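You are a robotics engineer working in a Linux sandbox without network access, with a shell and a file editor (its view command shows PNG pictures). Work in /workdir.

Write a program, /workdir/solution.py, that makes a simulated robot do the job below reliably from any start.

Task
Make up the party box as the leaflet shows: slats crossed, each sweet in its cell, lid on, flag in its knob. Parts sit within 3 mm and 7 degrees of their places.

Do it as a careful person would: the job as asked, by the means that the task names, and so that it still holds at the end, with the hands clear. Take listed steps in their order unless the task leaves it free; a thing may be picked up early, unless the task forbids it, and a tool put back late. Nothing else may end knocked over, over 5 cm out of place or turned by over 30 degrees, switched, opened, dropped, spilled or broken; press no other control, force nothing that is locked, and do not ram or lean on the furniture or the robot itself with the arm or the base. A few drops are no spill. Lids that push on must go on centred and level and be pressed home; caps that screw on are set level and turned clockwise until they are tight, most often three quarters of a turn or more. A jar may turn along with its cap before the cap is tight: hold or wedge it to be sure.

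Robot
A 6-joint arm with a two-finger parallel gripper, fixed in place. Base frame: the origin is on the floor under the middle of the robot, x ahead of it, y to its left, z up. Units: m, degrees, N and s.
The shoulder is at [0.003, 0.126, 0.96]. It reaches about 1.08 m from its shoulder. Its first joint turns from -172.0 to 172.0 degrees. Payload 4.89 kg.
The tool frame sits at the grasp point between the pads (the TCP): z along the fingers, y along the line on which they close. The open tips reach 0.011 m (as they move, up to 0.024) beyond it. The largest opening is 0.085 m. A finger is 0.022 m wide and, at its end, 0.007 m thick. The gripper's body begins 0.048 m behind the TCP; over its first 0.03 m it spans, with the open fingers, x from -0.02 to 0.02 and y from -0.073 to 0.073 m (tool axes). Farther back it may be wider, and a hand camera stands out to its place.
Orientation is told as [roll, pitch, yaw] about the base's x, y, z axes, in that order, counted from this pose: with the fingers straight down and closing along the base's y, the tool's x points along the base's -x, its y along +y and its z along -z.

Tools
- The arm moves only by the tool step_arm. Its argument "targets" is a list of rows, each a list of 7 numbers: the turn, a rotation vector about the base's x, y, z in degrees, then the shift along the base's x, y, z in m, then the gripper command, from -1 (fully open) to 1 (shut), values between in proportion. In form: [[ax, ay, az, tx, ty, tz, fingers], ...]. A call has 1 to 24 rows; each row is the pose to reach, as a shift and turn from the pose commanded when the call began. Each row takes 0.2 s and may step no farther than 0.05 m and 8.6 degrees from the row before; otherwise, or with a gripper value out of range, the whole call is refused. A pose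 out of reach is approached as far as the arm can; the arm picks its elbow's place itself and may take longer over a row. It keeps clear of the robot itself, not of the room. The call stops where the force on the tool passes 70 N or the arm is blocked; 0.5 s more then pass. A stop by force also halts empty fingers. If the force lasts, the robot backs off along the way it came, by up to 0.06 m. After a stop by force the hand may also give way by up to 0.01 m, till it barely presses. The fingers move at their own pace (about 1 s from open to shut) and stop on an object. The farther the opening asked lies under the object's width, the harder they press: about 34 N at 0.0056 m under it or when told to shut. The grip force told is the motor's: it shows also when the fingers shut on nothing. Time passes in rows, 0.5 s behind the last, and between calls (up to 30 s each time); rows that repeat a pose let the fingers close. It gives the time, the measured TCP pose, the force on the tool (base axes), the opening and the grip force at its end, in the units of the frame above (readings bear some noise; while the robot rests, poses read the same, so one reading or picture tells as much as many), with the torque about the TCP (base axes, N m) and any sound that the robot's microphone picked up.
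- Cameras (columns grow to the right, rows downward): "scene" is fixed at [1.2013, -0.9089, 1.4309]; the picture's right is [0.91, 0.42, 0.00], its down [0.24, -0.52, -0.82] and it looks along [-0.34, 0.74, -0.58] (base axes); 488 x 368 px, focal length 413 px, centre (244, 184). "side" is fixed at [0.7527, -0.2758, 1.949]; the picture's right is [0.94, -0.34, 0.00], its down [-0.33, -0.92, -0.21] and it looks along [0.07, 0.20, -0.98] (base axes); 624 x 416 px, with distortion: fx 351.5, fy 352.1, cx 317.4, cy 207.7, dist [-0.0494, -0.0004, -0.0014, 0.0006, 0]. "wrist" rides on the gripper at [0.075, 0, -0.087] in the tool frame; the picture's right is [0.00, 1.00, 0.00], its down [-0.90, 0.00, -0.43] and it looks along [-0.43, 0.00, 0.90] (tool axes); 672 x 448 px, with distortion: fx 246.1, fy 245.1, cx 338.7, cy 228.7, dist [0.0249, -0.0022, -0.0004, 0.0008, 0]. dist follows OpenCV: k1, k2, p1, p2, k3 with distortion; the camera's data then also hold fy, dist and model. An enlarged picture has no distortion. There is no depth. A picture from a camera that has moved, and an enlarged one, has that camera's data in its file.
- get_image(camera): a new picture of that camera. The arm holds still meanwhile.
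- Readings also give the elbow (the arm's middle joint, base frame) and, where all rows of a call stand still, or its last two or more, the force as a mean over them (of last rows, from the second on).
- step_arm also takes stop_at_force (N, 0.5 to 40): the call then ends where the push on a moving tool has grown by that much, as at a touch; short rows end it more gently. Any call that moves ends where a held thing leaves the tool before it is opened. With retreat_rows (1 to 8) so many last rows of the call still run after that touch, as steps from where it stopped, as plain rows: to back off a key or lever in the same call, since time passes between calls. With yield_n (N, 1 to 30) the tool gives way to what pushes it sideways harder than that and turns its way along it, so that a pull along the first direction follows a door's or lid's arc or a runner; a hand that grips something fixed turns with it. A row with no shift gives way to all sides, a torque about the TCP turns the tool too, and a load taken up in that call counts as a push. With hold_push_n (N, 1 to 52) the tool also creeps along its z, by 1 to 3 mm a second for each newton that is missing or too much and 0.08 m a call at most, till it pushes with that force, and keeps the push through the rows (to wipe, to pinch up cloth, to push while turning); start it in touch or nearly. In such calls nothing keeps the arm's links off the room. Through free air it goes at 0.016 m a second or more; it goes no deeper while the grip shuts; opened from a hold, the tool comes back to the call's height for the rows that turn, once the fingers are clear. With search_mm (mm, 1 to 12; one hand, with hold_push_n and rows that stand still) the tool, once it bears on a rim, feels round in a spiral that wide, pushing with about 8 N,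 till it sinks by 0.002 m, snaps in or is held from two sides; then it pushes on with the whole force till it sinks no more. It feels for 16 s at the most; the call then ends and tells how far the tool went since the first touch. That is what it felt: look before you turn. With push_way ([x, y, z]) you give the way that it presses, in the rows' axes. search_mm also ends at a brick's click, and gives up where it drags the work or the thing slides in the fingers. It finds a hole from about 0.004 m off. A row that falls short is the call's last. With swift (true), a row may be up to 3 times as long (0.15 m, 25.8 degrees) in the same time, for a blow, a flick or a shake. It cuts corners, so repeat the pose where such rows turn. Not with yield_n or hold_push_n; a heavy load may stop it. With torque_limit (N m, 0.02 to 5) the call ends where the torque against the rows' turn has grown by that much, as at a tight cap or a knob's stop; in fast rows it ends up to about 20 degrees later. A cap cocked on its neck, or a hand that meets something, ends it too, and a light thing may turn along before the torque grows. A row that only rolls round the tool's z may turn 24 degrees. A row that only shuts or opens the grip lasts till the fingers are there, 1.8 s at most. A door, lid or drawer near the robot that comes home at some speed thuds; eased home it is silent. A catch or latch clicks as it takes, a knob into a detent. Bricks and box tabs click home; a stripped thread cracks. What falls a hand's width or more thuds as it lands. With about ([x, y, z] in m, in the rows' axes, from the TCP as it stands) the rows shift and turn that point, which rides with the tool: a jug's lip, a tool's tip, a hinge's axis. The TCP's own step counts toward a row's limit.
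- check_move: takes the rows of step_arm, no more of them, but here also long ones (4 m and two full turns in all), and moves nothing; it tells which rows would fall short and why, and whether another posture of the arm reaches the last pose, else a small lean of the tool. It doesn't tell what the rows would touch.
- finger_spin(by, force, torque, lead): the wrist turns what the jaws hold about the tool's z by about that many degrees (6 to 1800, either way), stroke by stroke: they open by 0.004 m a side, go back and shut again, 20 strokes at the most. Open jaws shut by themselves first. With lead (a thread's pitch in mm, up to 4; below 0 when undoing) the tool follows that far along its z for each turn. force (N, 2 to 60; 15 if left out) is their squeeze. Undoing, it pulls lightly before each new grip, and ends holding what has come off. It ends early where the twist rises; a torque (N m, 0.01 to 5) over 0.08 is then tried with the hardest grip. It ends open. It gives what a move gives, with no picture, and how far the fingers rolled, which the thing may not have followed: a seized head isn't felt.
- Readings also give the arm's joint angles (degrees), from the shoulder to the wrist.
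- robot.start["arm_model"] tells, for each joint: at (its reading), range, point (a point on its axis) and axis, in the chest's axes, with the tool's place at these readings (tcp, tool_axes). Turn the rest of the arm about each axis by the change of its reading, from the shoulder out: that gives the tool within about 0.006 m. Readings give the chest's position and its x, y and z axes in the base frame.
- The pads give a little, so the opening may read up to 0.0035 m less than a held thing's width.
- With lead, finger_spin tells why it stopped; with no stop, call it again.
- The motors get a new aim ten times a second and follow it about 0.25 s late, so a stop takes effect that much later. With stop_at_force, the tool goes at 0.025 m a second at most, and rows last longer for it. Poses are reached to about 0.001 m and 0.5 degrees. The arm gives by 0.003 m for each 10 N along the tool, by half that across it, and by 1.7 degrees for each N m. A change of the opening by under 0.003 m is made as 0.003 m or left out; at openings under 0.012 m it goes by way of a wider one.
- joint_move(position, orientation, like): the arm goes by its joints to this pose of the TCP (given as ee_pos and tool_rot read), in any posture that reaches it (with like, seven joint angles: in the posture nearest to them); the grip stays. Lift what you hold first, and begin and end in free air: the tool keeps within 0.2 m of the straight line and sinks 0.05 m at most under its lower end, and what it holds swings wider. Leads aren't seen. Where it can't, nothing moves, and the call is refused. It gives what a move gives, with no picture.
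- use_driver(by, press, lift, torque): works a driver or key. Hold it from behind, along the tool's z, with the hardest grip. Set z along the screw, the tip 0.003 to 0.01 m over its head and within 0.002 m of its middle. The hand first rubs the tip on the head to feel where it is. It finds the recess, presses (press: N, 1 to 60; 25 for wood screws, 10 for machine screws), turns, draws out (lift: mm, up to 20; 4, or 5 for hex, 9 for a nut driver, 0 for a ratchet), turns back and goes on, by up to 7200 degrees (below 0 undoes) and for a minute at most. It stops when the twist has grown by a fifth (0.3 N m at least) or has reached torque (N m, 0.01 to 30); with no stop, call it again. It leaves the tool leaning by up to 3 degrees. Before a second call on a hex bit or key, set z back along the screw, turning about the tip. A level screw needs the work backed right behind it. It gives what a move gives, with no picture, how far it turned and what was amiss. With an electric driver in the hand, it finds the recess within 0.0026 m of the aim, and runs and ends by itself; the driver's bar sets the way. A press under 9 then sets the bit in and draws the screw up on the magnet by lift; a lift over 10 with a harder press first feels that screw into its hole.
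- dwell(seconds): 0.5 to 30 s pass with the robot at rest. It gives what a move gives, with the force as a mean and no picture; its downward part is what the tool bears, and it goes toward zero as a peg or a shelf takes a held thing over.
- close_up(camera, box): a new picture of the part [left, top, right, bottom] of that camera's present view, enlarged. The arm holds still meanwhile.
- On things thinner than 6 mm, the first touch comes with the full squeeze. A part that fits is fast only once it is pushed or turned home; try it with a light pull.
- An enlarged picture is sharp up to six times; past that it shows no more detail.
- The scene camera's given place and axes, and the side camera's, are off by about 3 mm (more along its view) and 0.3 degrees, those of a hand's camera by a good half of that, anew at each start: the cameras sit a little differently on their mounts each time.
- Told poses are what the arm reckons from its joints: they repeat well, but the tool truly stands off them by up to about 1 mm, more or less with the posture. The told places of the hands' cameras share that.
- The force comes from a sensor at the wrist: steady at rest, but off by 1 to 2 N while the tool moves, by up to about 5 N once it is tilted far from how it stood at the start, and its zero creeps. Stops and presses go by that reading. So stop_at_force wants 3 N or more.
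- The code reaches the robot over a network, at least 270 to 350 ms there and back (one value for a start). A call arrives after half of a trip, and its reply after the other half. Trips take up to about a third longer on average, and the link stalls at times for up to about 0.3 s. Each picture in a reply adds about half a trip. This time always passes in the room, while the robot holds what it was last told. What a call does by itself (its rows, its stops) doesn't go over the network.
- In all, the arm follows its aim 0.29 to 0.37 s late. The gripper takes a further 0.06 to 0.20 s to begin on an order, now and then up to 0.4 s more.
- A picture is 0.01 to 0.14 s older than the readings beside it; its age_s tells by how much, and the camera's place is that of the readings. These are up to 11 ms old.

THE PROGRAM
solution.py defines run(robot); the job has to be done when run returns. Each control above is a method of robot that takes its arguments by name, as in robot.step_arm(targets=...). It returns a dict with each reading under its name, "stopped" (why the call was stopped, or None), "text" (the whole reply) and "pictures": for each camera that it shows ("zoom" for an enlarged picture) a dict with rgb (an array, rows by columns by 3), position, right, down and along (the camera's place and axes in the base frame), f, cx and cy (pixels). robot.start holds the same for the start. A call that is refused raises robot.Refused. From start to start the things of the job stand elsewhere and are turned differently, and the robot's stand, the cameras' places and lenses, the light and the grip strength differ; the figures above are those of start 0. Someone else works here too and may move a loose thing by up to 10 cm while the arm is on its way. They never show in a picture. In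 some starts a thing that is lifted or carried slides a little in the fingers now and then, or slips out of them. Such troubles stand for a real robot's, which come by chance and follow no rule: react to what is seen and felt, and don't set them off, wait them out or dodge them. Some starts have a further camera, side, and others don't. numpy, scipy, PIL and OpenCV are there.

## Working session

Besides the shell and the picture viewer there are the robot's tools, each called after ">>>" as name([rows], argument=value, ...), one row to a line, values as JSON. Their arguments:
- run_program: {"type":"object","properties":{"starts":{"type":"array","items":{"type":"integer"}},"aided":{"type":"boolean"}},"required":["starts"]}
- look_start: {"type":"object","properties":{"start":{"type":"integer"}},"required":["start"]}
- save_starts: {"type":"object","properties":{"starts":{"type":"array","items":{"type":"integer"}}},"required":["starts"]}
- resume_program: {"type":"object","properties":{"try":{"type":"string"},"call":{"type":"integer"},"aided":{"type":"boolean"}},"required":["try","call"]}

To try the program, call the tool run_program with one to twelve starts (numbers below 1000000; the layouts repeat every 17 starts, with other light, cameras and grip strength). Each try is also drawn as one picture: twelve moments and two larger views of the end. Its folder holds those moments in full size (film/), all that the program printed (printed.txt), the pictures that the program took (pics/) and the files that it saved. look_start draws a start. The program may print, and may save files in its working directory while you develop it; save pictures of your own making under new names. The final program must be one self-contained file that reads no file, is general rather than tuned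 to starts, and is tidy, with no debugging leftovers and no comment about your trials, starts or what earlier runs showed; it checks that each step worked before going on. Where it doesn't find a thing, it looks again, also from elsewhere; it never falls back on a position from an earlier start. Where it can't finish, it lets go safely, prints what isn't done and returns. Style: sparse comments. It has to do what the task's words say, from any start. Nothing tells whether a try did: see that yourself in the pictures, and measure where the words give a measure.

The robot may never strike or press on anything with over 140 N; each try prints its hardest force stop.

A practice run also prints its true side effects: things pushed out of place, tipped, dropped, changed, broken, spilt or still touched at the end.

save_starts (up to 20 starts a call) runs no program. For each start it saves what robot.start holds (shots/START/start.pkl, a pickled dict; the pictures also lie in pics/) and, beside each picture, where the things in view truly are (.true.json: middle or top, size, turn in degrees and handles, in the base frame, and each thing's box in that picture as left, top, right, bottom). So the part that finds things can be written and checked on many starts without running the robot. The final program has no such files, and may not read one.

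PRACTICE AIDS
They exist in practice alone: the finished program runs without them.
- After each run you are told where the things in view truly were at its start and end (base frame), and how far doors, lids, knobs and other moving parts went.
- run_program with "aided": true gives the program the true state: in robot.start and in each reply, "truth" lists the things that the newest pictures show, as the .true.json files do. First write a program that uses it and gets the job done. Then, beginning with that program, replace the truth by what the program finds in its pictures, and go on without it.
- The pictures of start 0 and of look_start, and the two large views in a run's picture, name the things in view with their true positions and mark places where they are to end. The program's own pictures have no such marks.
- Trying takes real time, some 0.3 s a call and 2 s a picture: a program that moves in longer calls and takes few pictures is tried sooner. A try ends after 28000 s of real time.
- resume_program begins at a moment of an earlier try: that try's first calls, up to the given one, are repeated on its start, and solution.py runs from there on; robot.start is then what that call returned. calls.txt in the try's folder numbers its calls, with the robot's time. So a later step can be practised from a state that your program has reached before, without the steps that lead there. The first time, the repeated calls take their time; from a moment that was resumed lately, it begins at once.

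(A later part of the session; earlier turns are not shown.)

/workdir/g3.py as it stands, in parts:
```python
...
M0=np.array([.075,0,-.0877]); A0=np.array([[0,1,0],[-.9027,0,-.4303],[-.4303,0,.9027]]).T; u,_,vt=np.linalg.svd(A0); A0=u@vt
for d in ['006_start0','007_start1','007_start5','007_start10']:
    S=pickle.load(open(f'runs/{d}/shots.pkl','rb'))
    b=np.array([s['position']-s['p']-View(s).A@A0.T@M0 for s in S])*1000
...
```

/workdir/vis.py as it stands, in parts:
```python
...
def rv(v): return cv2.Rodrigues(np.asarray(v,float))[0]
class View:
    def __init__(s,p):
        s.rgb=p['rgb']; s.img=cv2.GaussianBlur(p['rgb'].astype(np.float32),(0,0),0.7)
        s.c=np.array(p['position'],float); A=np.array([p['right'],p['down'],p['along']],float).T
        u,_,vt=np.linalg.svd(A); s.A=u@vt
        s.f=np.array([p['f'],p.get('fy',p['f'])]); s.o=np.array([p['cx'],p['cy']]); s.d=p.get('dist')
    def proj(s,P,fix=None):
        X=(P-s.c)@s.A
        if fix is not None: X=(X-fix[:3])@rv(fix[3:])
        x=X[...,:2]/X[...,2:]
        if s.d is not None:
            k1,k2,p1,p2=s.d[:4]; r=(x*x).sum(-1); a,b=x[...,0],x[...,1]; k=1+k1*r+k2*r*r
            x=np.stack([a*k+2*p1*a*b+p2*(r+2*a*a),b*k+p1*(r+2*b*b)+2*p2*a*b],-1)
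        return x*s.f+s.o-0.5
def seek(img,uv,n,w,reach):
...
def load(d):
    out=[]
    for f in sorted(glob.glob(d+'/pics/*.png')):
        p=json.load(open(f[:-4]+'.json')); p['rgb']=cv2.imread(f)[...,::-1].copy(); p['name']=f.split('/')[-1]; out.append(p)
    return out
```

View /workdir/v/a.png

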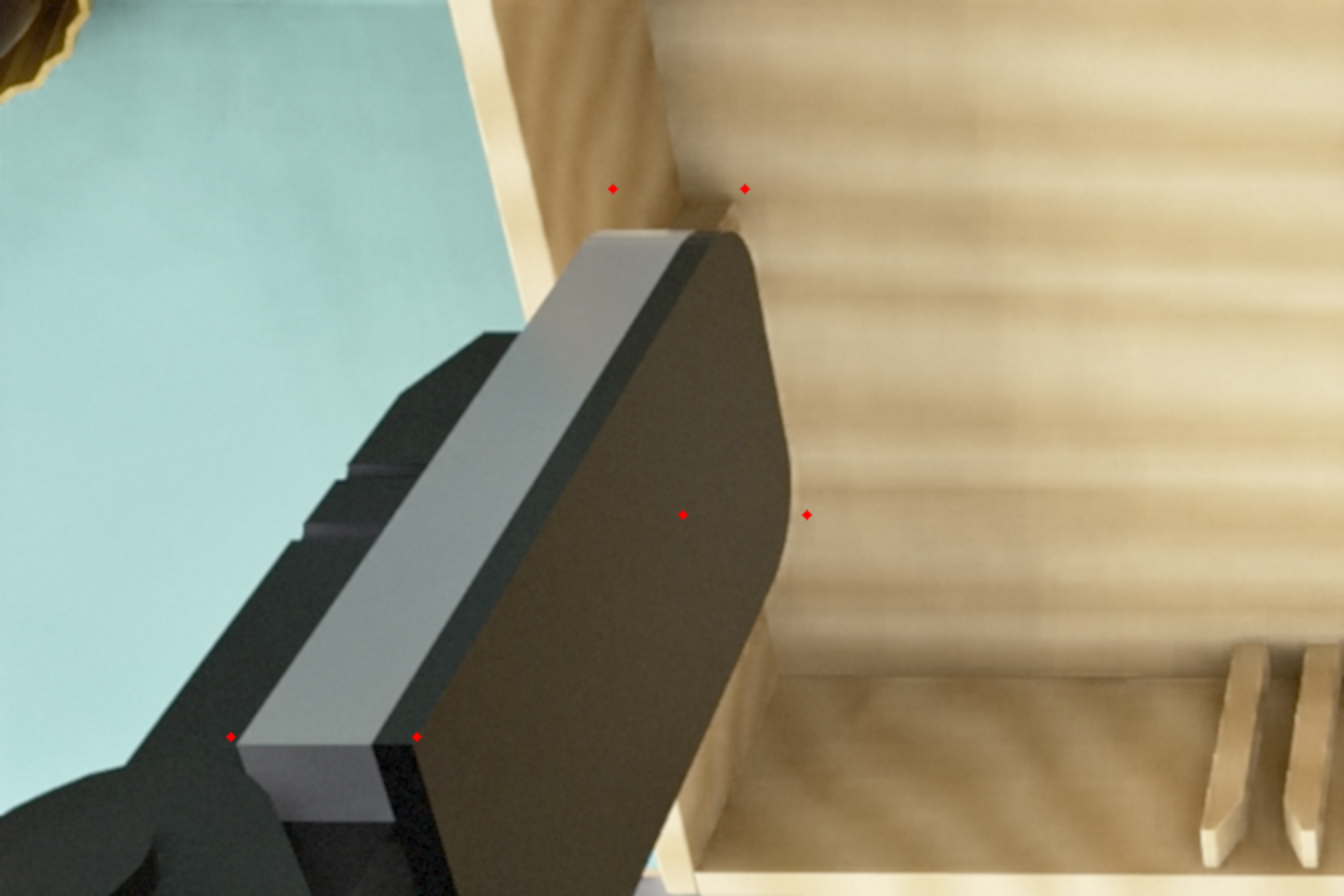

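```bash
cd /workdir; cat > g4.py <<'EOF'
from vis import *
M0=np.array([.075,0,-.0877]); A0=np.array([[0,1,0],[-.9027,0,-.4303],[-.4303,0,.9027]]).T; u,_,vt=np.linalg.svd(A0); A0=u@vt
LUM=np.ones(3)/3; RG=np.array([1,-1,0.])
t=np.r_[np.linspace(-.075,-.04,4),np.linspace(-.018,.018,4),np.linspace(.04,.075,4)]
def box(x,D,v,B0):
    E=[]
    for k in range(4):
        R=rv([0,0,x[3]+k*np.pi/2]); cl=(v.c-B0)@rv([0,0,k*np.pi/2])
        def add(h,z,w): E.append((np.stack([h+0*t,t,z+0*t],1)@R.T+x[:3],R[:,1],R[:,0],w))
        if cl[0]<0.07: add(D[0],0,LUM)
        sl=(0.0915-cl[0])/cl[2]
        if sl>0.6: add(D[1],0,-RG)
        elif sl>0.25 and sl<0.4: add(D[2],-D[3],-RG)
        if sl<0.1: add(D[4],-D[5],-RG)
    return E
def fing(F,v):
    y0,tr,to,tip,L=F; hw=.011; E=[]; R=v.A@A0.T; p=v.c-R@M0; X,Y,Z=np.eye(3)
    def add(a,b,n,w): E.append((np.linspace(a,b,14)@R.T+p,R@(np.subtract(b,a)),R@n,w))
    for s in(-1,1):
        add((hw,s*(y0+to),tip-.034),(hw,s*(y0+to),tip-.018),s*Y,-LUM)
        add((hw,s*(y0+tr),tip-.034),(hw,s*(y0+tr),tip-.008),s*Y,LUM)
        add((-.005,s*y0,tip),(.005,s*y0,tip),Z,LUM)
        add((-hw,s*y0,tip-.026),(-hw,s*y0,tip-.008),-X,LUM)
    return E
def pts(E): return np.vstack([e[0] for e in E])
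def measure(v,E,fix,reach):
    P=pts(E); T,N,W=[np.vstack([np.tile(e[i],(len(e[0]),1)) for e in E]) for i in(1,2,3)]
    uv=v.proj(P,fix); tg=v.proj(P+1e-4*T,fix)-uv; n=v.proj(P+1e-4*N,fix)-uv
    nn=np.stack([tg[:,1],-tg[:,0]],1); nn/=np.linalg.norm(nn,axis=1)[:,None]; nn*=np.sign((nn*n).sum(1))[:,None]
    off,st=seek(v.img,uv,nn,W,reach); return uv+nn*off[:,None],nn,st>4
data=[]
for d,B0 in [('006_start0',[.825,-.13,.784]),('007_start1',[.825,-.18,.784]),('007_start5',[.775,-.23,.784]),('007_start10',[.775,-.18,.784])]:
    S=pickle.load(open(f'runs/{d}/shots.pkl','rb')); b=np.mean([s['position']-s['p']-View(s).A@A0.T@M0 for s in S],0)
    for s in S: s['position']=s['position']-b
    data.append((np.array(B0),[View(s) for s in S if s['tag']=='box'],[View(s) for s in S if s['tag'] in('fl','fr')],[View(s) for s in S if s['tag']=='fb']))
x=np.r_[.0841,.0875,.0894,.003,.0963,.0295, .0425,.0015,.007,.011,.0375, np.concatenate([np.r_[B0,0,np.zeros(6)] for B0,*_ in data])]; x0=x.copy()
sig=np.r_[[.002]*11,np.tile(np.r_[[.003]*3,.002,[.003]*3,[.005]*3],4)]
def sets(x):
    for i,(B0,VB,VF,_) in enumerate(data):
        y=x[11+10*i:21+10*i]
        for v in VB: yield v,box(y,x[:6],v,B0),y[4:],1
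        for v in VF: yield v,fing(x[6:11],v),y[4:],3
for reach in (8,6,4,2,2):
    obs=[measure(v,E,f,reach*k) for v,E,f,k in sets(x)]
    def res(x): return np.concatenate([((v.proj(pts(E),f)-q)*n).sum(1)[ok] for (v,E,f,k),(q,n,ok) in zip(sets(x),obs)]+[(x-x0)/sig])
    x=least_squares(res,x,loss='cauchy',f_scale=reach/4,x_scale=sig,max_nfev=6).x
print(x[:11]*1000,np.median(np.abs(res(x))))
for i,(B0,VB,VF,VFB) in enumerate(data):
    y=x[11+10*i:21+10*i]; print('box',(y[:3]-B0)*1000,np.degrees(y[3]),'cam',y[4:7]*1000,np.degrees(y[7:]))
    for V,k in((VF,3),(VFB,1.5)):
        f=np.zeros(6); sg=np.r_[[.002]*3,[.002]*3]
        for reach in(10,6,3,2):
            obs=[measure(v,fing(x[6:11],v),f,reach*k) for v in V]
            def r2(f): return np.concatenate([((v.proj(pts(fing(x[6:11],v)),f)-q)*n).sum(1)[ok] for v,(q,n,ok) in zip(V,obs)]+[f/sg])
            f=least_squares(r2,f,loss='cauchy',f_scale=reach*k/4,x_scale=sg).x
        print('      fingers only',f[:3]*1000,np.degrees(f[3:]),np.median(np.abs(r2(f))))
EOF
time python3 g4.py
```

```text
[83.95466 87.33612 89.18569  3.07362 96.27548 29.59724 42.69107  1.5621   6.61118 11.2055  37.5    ] 0.1972507099730076
box [-0.00494  0.02424 -0.08271] 0.0031027411921327784 cam [ 0.03008  0.16196 -1.89273] [0.1318  0.03322 0.05173]
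      fingers only [ 0.05349  0.09337 -1.85652] [0.09028 0.03143 0.07615] 0.08410577094007396
      fingers only [ 0.04178 -0.03465 -1.76112] [0.02898 0.0251  0.06212] 0.081965062969212
box [ 0.28907 -0.02001  0.17174] 0.005487125028200077 cam [ 0.1269  -0.46395 -0.06704] [-0.04582  0.02509  0.05442]
      fingers only [ 0.04649 -0.39066 -0.0732 ] [0.00584 0.06449 0.05388] 0.098388646818411
      fingers only [ 0.11448 -0.43866  0.06522] [0.00457 0.02535 0.05552] 0.17020688846927448
box [ 0.80753 -0.49582  0.41622] 0.006160839756631714 cam [ 0.71718 -1.02271 -2.56803] [ 0.11177 -0.10483 -0.04993]
      fingers only [ 0.54065 -0.85988 -2.88385] [ 0.06084 -0.05583 -0.06133] 0.1064761251866514
      fingers only [ 0.49766 -0.94234 -2.82073] [ 0.02309 -0.04309 -0.06078] 0.0635170595298829
box [ 0.19376 -0.15593  0.26503] -0.002600804412093998 cam [-0.69949 -1.25026  1.41836] [0.08207 0.08041 0.06367]
      fingers only [-0.60988 -1.29705  1.44508] [0.05624 0.04454 0.08271] 0.07827532294982362
      fingers only [-0.57798 -1.37924  1.51558] [0.01981 0.02127 0.08047] 0.07311882723860072
real	0m10.062s
user	0m10.480s
sys	0m0.444s
```

```bash
cd /workdir; ls; ls runs; cat base.py; cat kin.py
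```

```text
base.py
e1.py
e2.py
e3.py
fixes.pkl
g1.py
g2.py
g3.py
g4.py
geo.py
kin.py
mont.py
pics
runs
shots
solution.py
start0
v
vis.py
002_start3
003_start3
004_start3
005_start3
006_start0
006_start10
006_start3
006_start5
007_start1
007_start10
007_start5
import numpy as np, cv2, pickle
from scipy.spatial.transform import Rotation as Rot
np.set_printoptions(precision=4,suppress=True,linewidth=200)
R0=np.diag([-1.,1,-1])
def rot(axis,deg): return Rot.from_euler(axis,deg,degrees=True).as_matrix()
def ori(yaw,tilt=0,az=0):
    a=np.radians(az); k=np.array([np.sin(a),-np.cos(a),0])
    return Rot.from_rotvec(k*np.radians(tilt)).as_matrix()@rot('z',yaw)@R0
class Arm:
    def __init__(s,robot):
        s.robot=robot; s.take(robot.start); s.g=0.085; s.shots=[]
    def take(s,r):
        s.r=r; s.p=np.array(r['ee_pos']); s.R=Rot.from_euler('xyz',r['tool_rot'],degrees=True).as_matrix()@R0
        return r
    def go(s,*way,grip=None,step=0.045,hold=0,**kw):
        if grip is not None: s.g=grip
        poses=[]; p,R=s.p,s.R
        for q,S in way:
            q=np.array(q,float); S=R if S is None else S
            v=Rot.from_matrix(S@R.T).as_rotvec()
            n=max(1,int(np.ceil(max(np.linalg.norm(q-p)/step,np.degrees(np.linalg.norm(v))/8))))
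            poses+=[(p+(q-p)*i/n,Rot.from_rotvec(v*i/n).as_matrix()@R) for i in range(1,n+1)]
            p,R=q,S
        poses+=[(p,R)]*hold
        for i in range(0,len(poses),20):
            rows=[[*np.degrees(Rot.from_matrix(S@s.R.T).as_rotvec()),*(q-s.p),1-2*s.g/0.085] for q,S in poses[i:i+20]]
            r=s.take(s.robot.step_arm(targets=[[float(x) for x in w] for w in rows],**kw))
            if r['stopped']: print('STOPPED',r['stopped']); break
        return r
    def pic(s,box=None,cam='wrist',tag=''):
        r=s.robot.get_image(camera=cam) if box is None else s.robot.close_up(camera=cam,box=[int(b) for b in box])
        p=dict(list(r['pictures'].values())[0]); p['tag']=tag; p['p']=s.p; p['R']=s.R; p['q']=s.r['joint angles']; p['w']=s.r['grip_width']
        s.shots.append(p); return p
    def zoom(s,P,size,tag=''):
        c=s.p+s.R@np.array([0.075,0,-0.087]); A=s.R@np.array([[0,1,0],[-.9028,0,-.4299],[-.4299,0,.9028]]).T
        d=A.T@(np.array(P)-c); u,v=338.7+246.1*d[0]/d[2],228.7+245.1*d[1]/d[2]; h=max(37,246*size/2/d[2])
        h=min(h,224); u=np.clip(u,1.5*h,672-1.5*h); v=np.clip(v,h,448-h)
        return s.pic([u-1.5*h,v-h,u+1.5*h,v+h],tag=tag)
    def save(s): pickle.dump(s.shots,open('shots.pkl','wb'))
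import numpy as np
from scipy.spatial.transform import Rotation as Rot
B0=np.array([0.06,0,0.96]); Z=np.array([0,0,1.])
def ik(p,z,flip=1):
    """vectorised over z (N,3). returns dict of link points"""
    w3=p-0.242*z-B0
    r=np.hypot(w3[:,0],w3[:,1])
    q1=np.arctan2(w3[:,1],w3[:,0])-np.arcsin(0.134/r)
    e=np.stack([np.cos(q1),np.sin(q1),0*q1],1); a=np.stack([-np.sin(q1),np.cos(q1),0*q1],1)
    g=flip*np.cross(z,a); g/=np.linalg.norm(g,axis=1)[:,None]
    w1=w3-0.1*g-0.134*a
    x=(w1*e).sum(1); h=w1[:,2]; d=np.hypot(x,h)
    c=(d*d-0.425**2-0.392**2)/(2*0.425*0.392)
    ok=c<np.cos(np.radians(4))
    q4=np.arccos(np.clip(c,-1,1))
    q2=np.arctan2(x,h)-np.arctan2(0.392*np.sin(q4),0.425+0.392*np.cos(q4))
    el=0.425*(e*np.sin(q2)[:,None]+Z*np.cos(q2)[:,None])
    caps=[(0.138*a,el+0.138*a,0.05),(el+0.027*a,el+0.147*a,0.058),(el+0.007*a,w1+0.007*a,0.04),(w1-0.01*a,w1+0.13*a,0.04),(w1+0.134*a-0.01*g,w3+0.01*g,0.04),(w3-0.02*z,w3+0.16*z,0.042)]
    return ok,[(A+B0,B+B0,r) for A,B,r in caps],np.degrees(q4)
def clear(caps,cx,cy):
    o=np.array([cx+0.0965,cy,0.745]); up=np.array([-0.142,0,0.26]); L=np.linalg.norm(up); up/=L; n=np.cross([0,1,0],up)
    best=9
    for A,B,r in caps:
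        for t in np.linspace(0,1,25):
            P=A+(B-A)*t-o
            s=P@up; dd=np.sqrt((s-np.clip(s,0,L))**2+(P[:,1]-np.clip(P[:,1],-.21,.21))**2+(P@n)**2)-r
            best=np.minimum(best,dd)
            best=np.minimum(best,P[:,2]+0.745-r-0.752)
    return best
```

```bash
cd /workdir; cat vis.py; cat g4.py; cat e3.py; cat mont.py
```

```text
import numpy as np, cv2, json, glob, pickle
from scipy.spatial.transform import Rotation as Rot
from scipy.optimize import least_squares
np.set_printoptions(precision=5,suppress=True,linewidth=200)
def rv(v): return cv2.Rodrigues(np.asarray(v,float))[0]
class View:
    def __init__(s,p):
        s.rgb=p['rgb']; s.img=cv2.GaussianBlur(p['rgb'].astype(np.float32),(0,0),0.7)
        s.c=np.array(p['position'],float); A=np.array([p['right'],p['down'],p['along']],float).T
        u,_,vt=np.linalg.svd(A); s.A=u@vt
        s.f=np.array([p['f'],p.get('fy',p['f'])]); s.o=np.array([p['cx'],p['cy']]); s.d=p.get('dist')
    def proj(s,P,fix=None):
        X=(P-s.c)@s.A
        if fix is not None: X=(X-fix[:3])@rv(fix[3:])
        x=X[...,:2]/X[...,2:]
        if s.d is not None:
            k1,k2,p1,p2=s.d[:4]; r=(x*x).sum(-1); a,b=x[...,0],x[...,1]; k=1+k1*r+k2*r*r
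            x=np.stack([a*k+2*p1*a*b+p2*(r+2*a*a),b*k+p1*(r+2*b*b)+2*p2*a*b],-1)
        return x*s.f+s.o-0.5
def seek(img,uv,n,w,reach):
    t=np.arange(-reach-1,reach+1.01,.5); q=(uv[:,None]+t[None,:,None]*n[:,None]).astype(np.float32)
    pr=cv2.remap(img,q[...,0],q[...,1],cv2.INTER_LINEAR,borderMode=cv2.BORDER_REPLICATE)
    pr=(pr*w[:,None]).sum(-1); g=pr[:,3:]-pr[:,:-3]; t=(t[3:]+t[:-3])/2
    k=np.clip(np.argmax(g*np.exp(-.5*(t/reach)**2),1),1,len(t)-2); i=np.arange(len(k))
    a,b,c=g[i,k-1],g[i,k],g[i,k+1]
    off=t[k]+.5*np.clip(.5*(a-c)/np.minimum(a-2*b+c,-1e-6),-1,1)
    ok=(uv[:,0]>2)&(uv[:,0]<img.shape[1]-3)&(uv[:,1]>2)&(uv[:,1]<img.shape[0]-3)
    return off,b*ok
def load(d):
    out=[]
    for f in sorted(glob.glob(d+'/pics/*.png')):
        p=json.load(open(f[:-4]+'.json')); p['rgb']=cv2.imread(f)[...,::-1].copy(); p['name']=f.split('/')[-1]; out.append(p)
    return out
from vis import *
M0=np.array([.075,0,-.0877]); A0=np.array([[0,1,0],[-.9027,0,-.4303],[-.4303,0,.9027]]).T; u,_,vt=np.linalg.svd(A0); A0=u@vt
LUM=np.ones(3)/3; RG=np.array([1,-1,0.])
t=np.r_[np.linspace(-.075,-.04,4),np.linspace(-.018,.018,4),np.linspace(.04,.075,4)]
def box(x,D,v,B0):
    E=[]
    for k in range(4):
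        R=rv([0,0,x[3]+k*np.pi/2]); cl=(v.c-B0)@rv([0,0,k*np.pi/2])
        def add(h,z,w): E.append((np.stack([h+0*t,t,z+0*t],1)@R.T+x[:3],R[:,1],R[:,0],w))
        if cl[0]<0.07: add(D[0],0,LUM)
        sl=(0.0915-cl[0])/cl[2]
        if sl>0.6: add(D[1],0,-RG)
        elif sl>0.25 and sl<0.4: add(D[2],-D[3],-RG)
        if sl<0.1: add(D[4],-D[5],-RG)
    return E
def fing(F,v):
    y0,tr,to,tip,L=F; hw=.011; E=[]; R=v.A@A0.T; p=v.c-R@M0; X,Y,Z=np.eye(3)
    def add(a,b,n,w): E.append((np.linspace(a,b,14)@R.T+p,R@(np.subtract(b,a)),R@n,w))
    for s in(-1,1):
        add((hw,s*(y0+to),tip-.034),(hw,s*(y0+to),tip-.018),s*Y,-LUM)
        add((hw,s*(y0+tr),tip-.034),(hw,s*(y0+tr),tip-.008),s*Y,LUM)
        add((-.005,s*y0,tip),(.005,s*y0,tip),Z,LUM)
        add((-hw,s*y0,tip-.026),(-hw,s*y0,tip-.008),-X,LUM)
    return E
def pts(E): return np.vstack([e[0] for e in E])
def measure(v,E,fix,reach):
    P=pts(E); T,N,W=[np.vstack([np.tile(e[i],(len(e[0]),1)) for e in E]) for i in(1,2,3)]
    uv=v.proj(P,fix); tg=v.proj(P+1e-4*T,fix)-uv; n=v.proj(P+1e-4*N,fix)-uv
    nn=np.stack([tg[:,1],-tg[:,0]],1); nn/=np.linalg.norm(nn,axis=1)[:,None]; nn*=np.sign((nn*n).sum(1))[:,None]
    off,st=seek(v.img,uv,nn,W,reach); return uv+nn*off[:,None],nn,st>4
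data=[]
for d,B0 in [('006_start0',[.825,-.13,.784]),('007_start1',[.825,-.18,.784]),('007_start5',[.775,-.23,.784]),('007_start10',[.775,-.18,.784])]:
    S=pickle.load(open(f'runs/{d}/shots.pkl','rb')); b=np.mean([s['position']-s['p']-View(s).A@A0.T@M0 for s in S],0)
    for s in S: s['position']=s['position']-b
    data.append((np.array(B0),[View(s) for s in S if s['tag']=='box'],[View(s) for s in S if s['tag'] in('fl','fr')],[View(s) for s in S if s['tag']=='fb']))
x=np.r_[.0841,.0875,.0894,.003,.0963,.0295, .0425,.0015,.007,.011,.0375, np.concatenate([np.r_[B0,0,np.zeros(6)] for B0,*_ in data])]; x0=x.copy()
sig=np.r_[[.002]*11,np.tile(np.r_[[.003]*3,.002,[.003]*3,[.005]*3],4)]
def sets(x):
    for i,(B0,VB,VF,_) in enumerate(data):
        y=x[11+10*i:21+10*i]
        for v in VB: yield v,box(y,x[:6],v,B0),y[4:],1
        for v in VF: yield v,fing(x[6:11],v),y[4:],3
for reach in (8,6,4,2,2):
    obs=[measure(v,E,f,reach*k) for v,E,f,k in sets(x)]
    def res(x): return np.concatenate([((v.proj(pts(E),f)-q)*n).sum(1)[ok] for (v,E,f,k),(q,n,ok) in zip(sets(x),obs)]+[(x-x0)/sig])
    x=least_squares(res,x,loss='cauchy',f_scale=reach/4,x_scale=sig,max_nfev=6).x
print(x[:11]*1000,np.median(np.abs(res(x))))
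for i,(B0,VB,VF,VFB) in enumerate(data):
    y=x[11+10*i:21+10*i]; print('box',(y[:3]-B0)*1000,np.degrees(y[3]),'cam',y[4:7]*1000,np.degrees(y[7:]))
    for V,k in((VF,3),(VFB,1.5)):
        f=np.zeros(6); sg=np.r_[[.002]*3,[.002]*3]
        for reach in(10,6,3,2):
            obs=[measure(v,fing(x[6:11],v),f,reach*k) for v in V]
            def r2(f): return np.concatenate([((v.proj(pts(fing(x[6:11],v)),f)-q)*n).sum(1)[ok] for v,(q,n,ok) in zip(V,obs)]+[f/sg])
            f=least_squares(r2,f,loss='cauchy',f_scale=reach*k/4,x_scale=sg).x
        print('      fingers only',f[:3]*1000,np.degrees(f[3:]),np.median(np.abs(r2(f))))
def run(robot):
    A=Arm(robot)
    T=robot.start['truth']; T=T['things'] if isinstance(T,dict) else T
    sl=min(t['centre'] for t in T if 'slat' in t['name']); B=np.array([sl[0]+0.065,sl[1]-0.295,0.775])
    A.go(([A.p[0],A.p[1],1.12],None))
    for dy in (0.3,0,-0.3):
        A.go(([B[0]-0.06-(0.08 if dy<0 else 0),B[1]+dy,1.08],ori(0,10,0))); A.pic(tag='over')
        if dy==0: A.pic([138,0,538,267],tag='over2')
    A.go(([B[0]-0.05,B[1],1.0],ori(0)),([B[0]-0.02,B[1],0.85],ori(0)))
    A.pic([180,240,300,320+20],tag='fl'); A.pic([378,240,498,340],tag='fr'); A.pic([180,190,498,402],tag='fb')
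    for yaw,z in ((0,0.91),(90,0.91),(0,0.97),(-90,0.91),(-90,0.86),(-170,0.91),(-45,0.9),(0,0.86)):
        A.go(([B[0]-0.02,B[1],z],ori(yaw)),hold=3); A.zoom(B,0.25,'box')
    A.go(([B[0]-0.06,B[1],0.88],ori(0,20,0))); A.zoom(B,0.25,'box')
    A.go(([B[0]-0.03,B[1]+0.04,0.88],ori(-90,20,-90))); A.zoom(B,0.25,'box')
    A.go(([B[0]-0.03,B[1]-0.04,0.88],ori(0,20,90))); A.zoom(B,0.25,'box')
    A.pic(tag='box')
    A.go(([B[0]-0.03,B[1],0.88],ori(0,20,-90)),hold=3); A.zoom(B,0.25,'box'); A.pic(tag='box')
    A.go(([B[0]-0.06,B[1],0.88],ori(0,10,180)),hold=3); A.zoom(B,0.25,'box')
    for t in A.robot.get_image(camera='wrist')['truth']:
        if 'box' in t['name']: pass
    A.save()
import sys, cv2, numpy as np
def mont(files, out, cols=3, w=640):
    ims=[cv2.imread(f) if isinstance(f,str) else f for f in files]
    h=max(int(i.shape[0]*w/i.shape[1]) for i in ims)
    tiles=[]
    for f,i in zip(files,ims):
        r=cv2.resize(i,(w,int(i.shape[0]*w/i.shape[1])),interpolation=cv2.INTER_CUBIC if w>i.shape[1] else cv2.INTER_AREA)
        t=np.zeros((h,w,3),np.uint8); t[:r.shape[0]]=r
        if isinstance(f,str): cv2.putText(t,f.split('/')[-1],(4,14),0,0.5,(0,0,255),1)
        tiles.append(t)
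    while len(tiles)%cols: tiles.append(np.zeros_like(tiles[0]))
    cv2.imwrite(out,np.vstack([np.hstack(tiles[i:i+cols]) for i in range(0,len(tiles),cols)]))
if __name__=="__main__":
    mont(sys.argv[4:],sys.argv[1],int(sys.argv[2]),int(sys.argv[3]))
```

View /workdir/start0/pics/000_scene.png

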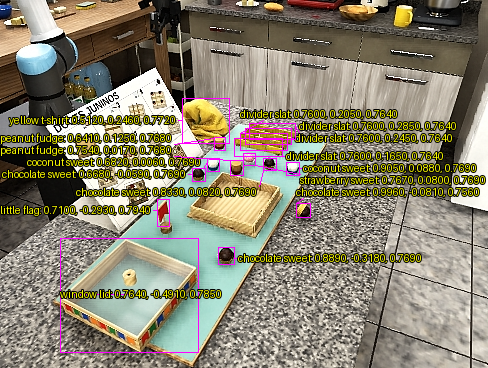

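```bash
cd /workdir; ls v; ls runs/005_start3/pics | head -80; python3 -c "
import pickle
S=pickle.load(open('runs/005_start3/shots.pkl','rb'))
for i,s in enumerate(S): print(i,s['tag'],s['p'],s['w'],s['f'])
"; cat shots/0/pics/000_scene.true.json | head -c 3000
```

```text
a.png
b.png
c.png
scenes0.png
scenes1.png
scenes2.png
000_scene.json
000_scene.png
000_side.json
000_side.png
000_wrist.json
000_wrist.png
004_wrist.json
004_wrist.png
005_zoom.json
005_zoom.png
006_zoom.json
006_zoom.png
007_zoom.json
007_zoom.png
008_zoom.json
008_zoom.png
009_zoom.json
009_zoom.png
010_zoom.json
010_zoom.png
011_zoom.json
011_zoom.png
012_zoom.json
012_zoom.png
015_wrist.json
015_wrist.png
016_zoom.json
016_zoom.png
021_zoom.json
021_zoom.png
022_zoom.json
022_zoom.png
026_zoom.json
026_zoom.png
027_zoom.json
027_zoom.png
028_zoom.json
028_zoom.png
031_wrist.json
031_wrist.png
032_zoom.json
032_zoom.png
034_wrist.json
034_wrist.png
035_zoom.json
035_zoom.png
039_zoom.json
039_zoom.png
041_zoom.json
041_zoom.png
044_zoom.json
044_zoom.png
046_zoom.json
046_zoom.png
0  [0.786  0.1202 0.8404] 0.0852 246.1
1 fudge [0.786  0.1202 0.8404] 0.0852 1484.2
2 coco [0.786  0.1202 0.8404] 0.0852 1485.8
3 straw [0.786  0.1202 0.8404] 0.0852 1485.8
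4 choc [0.786  0.1202 0.8404] 0.0852 1485.8
5 choc [0.786  0.1202 0.8404] 0.0852 1487.4
6 box [0.786  0.1202 0.8404] 0.0852 1078.5
7 boxc [0.786  0.1202 0.8404] 0.0852 1489.1
8 boxg [0.786  0.1202 0.8404] 0.0852 1492.4
9 flag [ 0.7794 -0.3004  0.9198] 0.0852 246.1
10 flag [ 0.7794 -0.3004  0.9198] 0.0852 857.0
11 flag [ 0.8004 -0.2904  0.88  ] 0.0852 1047.3
12 flag [ 0.8004 -0.2904  0.88  ] 0.0852 1485.8
13 flag [ 0.7599 -0.2694  0.8698] 0.0852 776.4
14 lid [ 0.7599 -0.2694  0.8698] 0.0852 713.4
15 knob [ 0.7599 -0.2694  0.8698] 0.0852 1489.1
16 lid [ 0.8198 -0.4403  0.9207] 0.0852 246.1
17 knob [ 0.8198 -0.4403  0.9207] 0.0852 1485.8
18 lid [ 0.8414 -0.4636  0.9092] 0.0852 246.1
19 knob [ 0.8414 -0.4636  0.9092] 0.0852 1487.4
20 fingers [ 0.7998 -0.1302  0.8495] 0.0604 755.5
21 fingers [ 0.7998 -0.1302  0.8495] 0.0404 755.5
22 fingers [ 0.7998 -0.1302  0.8495] 0.0204 755.5
23 fingers [ 0.7998 -0.1302  0.8495] 0.0 755.5
{"time_s": 0.0, "things": [{"name": "divider slat", "centre": [0.76, 0.165, 0.764], "size": [0.167, 0.003, 0.024], "yaw": 180.0, "tilt": 0, "foot_top_z": [0.752, 0.776], "box": [234, 138, 282, 156]}, {"name": "divider slat", "centre": [0.76, 0.205, 0.764], "size": [0.167, 0.003, 0.024], "yaw": 180.0, "tilt": 0, "foot_top_z": [0.752, 0.776], "box": [240, 133, 287, 150]}, {"name": "divider slat", "centre": [0.76, 0.245, 0.764], "size": [0.167, 0.003, 0.024], "yaw": 180.0, "tilt": 180, "foot_top_z": [0.752, 0.776], "box": [245, 128, 291, 144]}, {"name": "divider slat", "centre": [0.76, 0.285, 0.764], "size": [0.167, 0.003, 0.024], "yaw": 180.0, "tilt": 180, "foot_top_z": [0.752, 0.776], "box": [249, 123, 295, 139]}, {"name": "chocolate sweet", "centre": [0.996, -0.081, 0.756], "size": [0.037, 0.037, 0.034], "yaw": -71.0, "tilt": 108, "foot_top_z": [0.727, 0.786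], "box": [296, 203, 310, 217]}, {"name": "chocolate sweet", "centre": [0.668, -0.059, 0.769], "size": [0.037, 0.037, 0.034], "yaw": 89.0, "tilt": 0, "foot_top_z": [0.752, 0.786], "box": [192, 168, 205, 181]}, {"name": "chocolate sweet", "centre": [0.833, 0.082, 0.769], "size": [0.037, 0.037, 0.034], "yaw": -92.0, "tilt": 0, "foot_top_z": [0.752, 0.786], "box": [263, 158, 276, 170]}, {"name": "chocolate sweet", "centre": [0.889, -0.318, 0.769], "size": [0.037, 0.037, 0.034], "yaw": -67.0, "tilt": 0, "foot_top_z": [0.752, 0.786], "box": [218, 247, 234, 264]}, {"name": "coconut sweet", "centre": [0.905, 0.088, 0.769], "size": [0.037, 0.037, 0.034], "yaw": -165.0, "tilt": 0, "foot_top_z": [0.752, 0.786], "box": [286, 162, 299, 175]}, {"name": "coconut sweet", "centre": [0.682, 0.006, 0.769], "size": [0.037, 0.037, 0.034], "yaw": -168.0, "tilt": 0, "foot_top_z": [0.752, 0.786], "box": [207, 158, 219, 171]}, {"name": "peanut fudge", "centre": [0.754, 0.017, 0.768], "size": [0.037, 0.037, 0.033], "yaw": 59.0, "tilt": 0, "foot_top_z": [0.752, 0.785], "box": [230, 160, 243, 175]}, {"name": "peanut fudge", "centre": [0.641, 0.125, 0.768], "size": [0.037, 0.037, 0.033], "yaw": -5.0, "tilt": 0, "foot_top_z": [0.752, 0.785], "box": [214, 137, 225, 150]}, {"name": "strawberry sweet", "centre": [0.767, 0.08, 0.769], "size": [0.037, 0.037, 0.034], "yaw": -91.0, "tilt": 0, "foot_top_z": [0.752, 0.786], "box": [243, 153, 255, 165]}, {"name": "window lid", "centre": [0.764, -0.491, 0.785], "size": [0.189, 0.189, 0.067], "yaw": 87.0, "tilt": 0, "foot_top_z": [0.752, 0.819], "box": [60, 238, 198, 352]}, {"name": "little flag", "centre": [0.71, -0.293, 0.794], "size": [0.038, 0.004, 0.085], "yaw": 90.0, "tilt": 3, "foot_top_z": [0.751, 0.838], "box": [157, 199, 169, 226]}, {"name": "yellow t-shirt",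 "centre": [0.512, 0.246, 0.772], "corners": [[0.613, 0.195, 0.744], [0.465, 0.363, 0.748], [0.413, 0.29, 0.742], [0.583, 0.146, 0.743]], "top_z": 0.851, "own_corners": [[0.591, 0.25, 0.741], [0.519, 0.242, 0.741], [0.463, 0.344, 0.741], [0.567, 0.169, 0.741]], "lies_open": 0.2, "neck": [0.428, 0.269, 0.745], "box": [18
```

```bash
cd /workdir; P=runs/005_start3/pics; python3 mont.py v/m1.png 3 560 $P/005_zoom.png $P/006_zoom.png $P/007_zoom.png $P/008_zoom.png $P/010_zoom.png $P/011_zoom.png; python3 mont.py v/m2.png 3 560 $P/016_zoom.png $P/021_zoom.png $P/022_zoom.png $P/027_zoom.png $P/028_zoom.png $P/032_zoom.png $P/034_wrist.png $P/035_zoom.png $P/041_zoom.png
```

```text
(no output)
```

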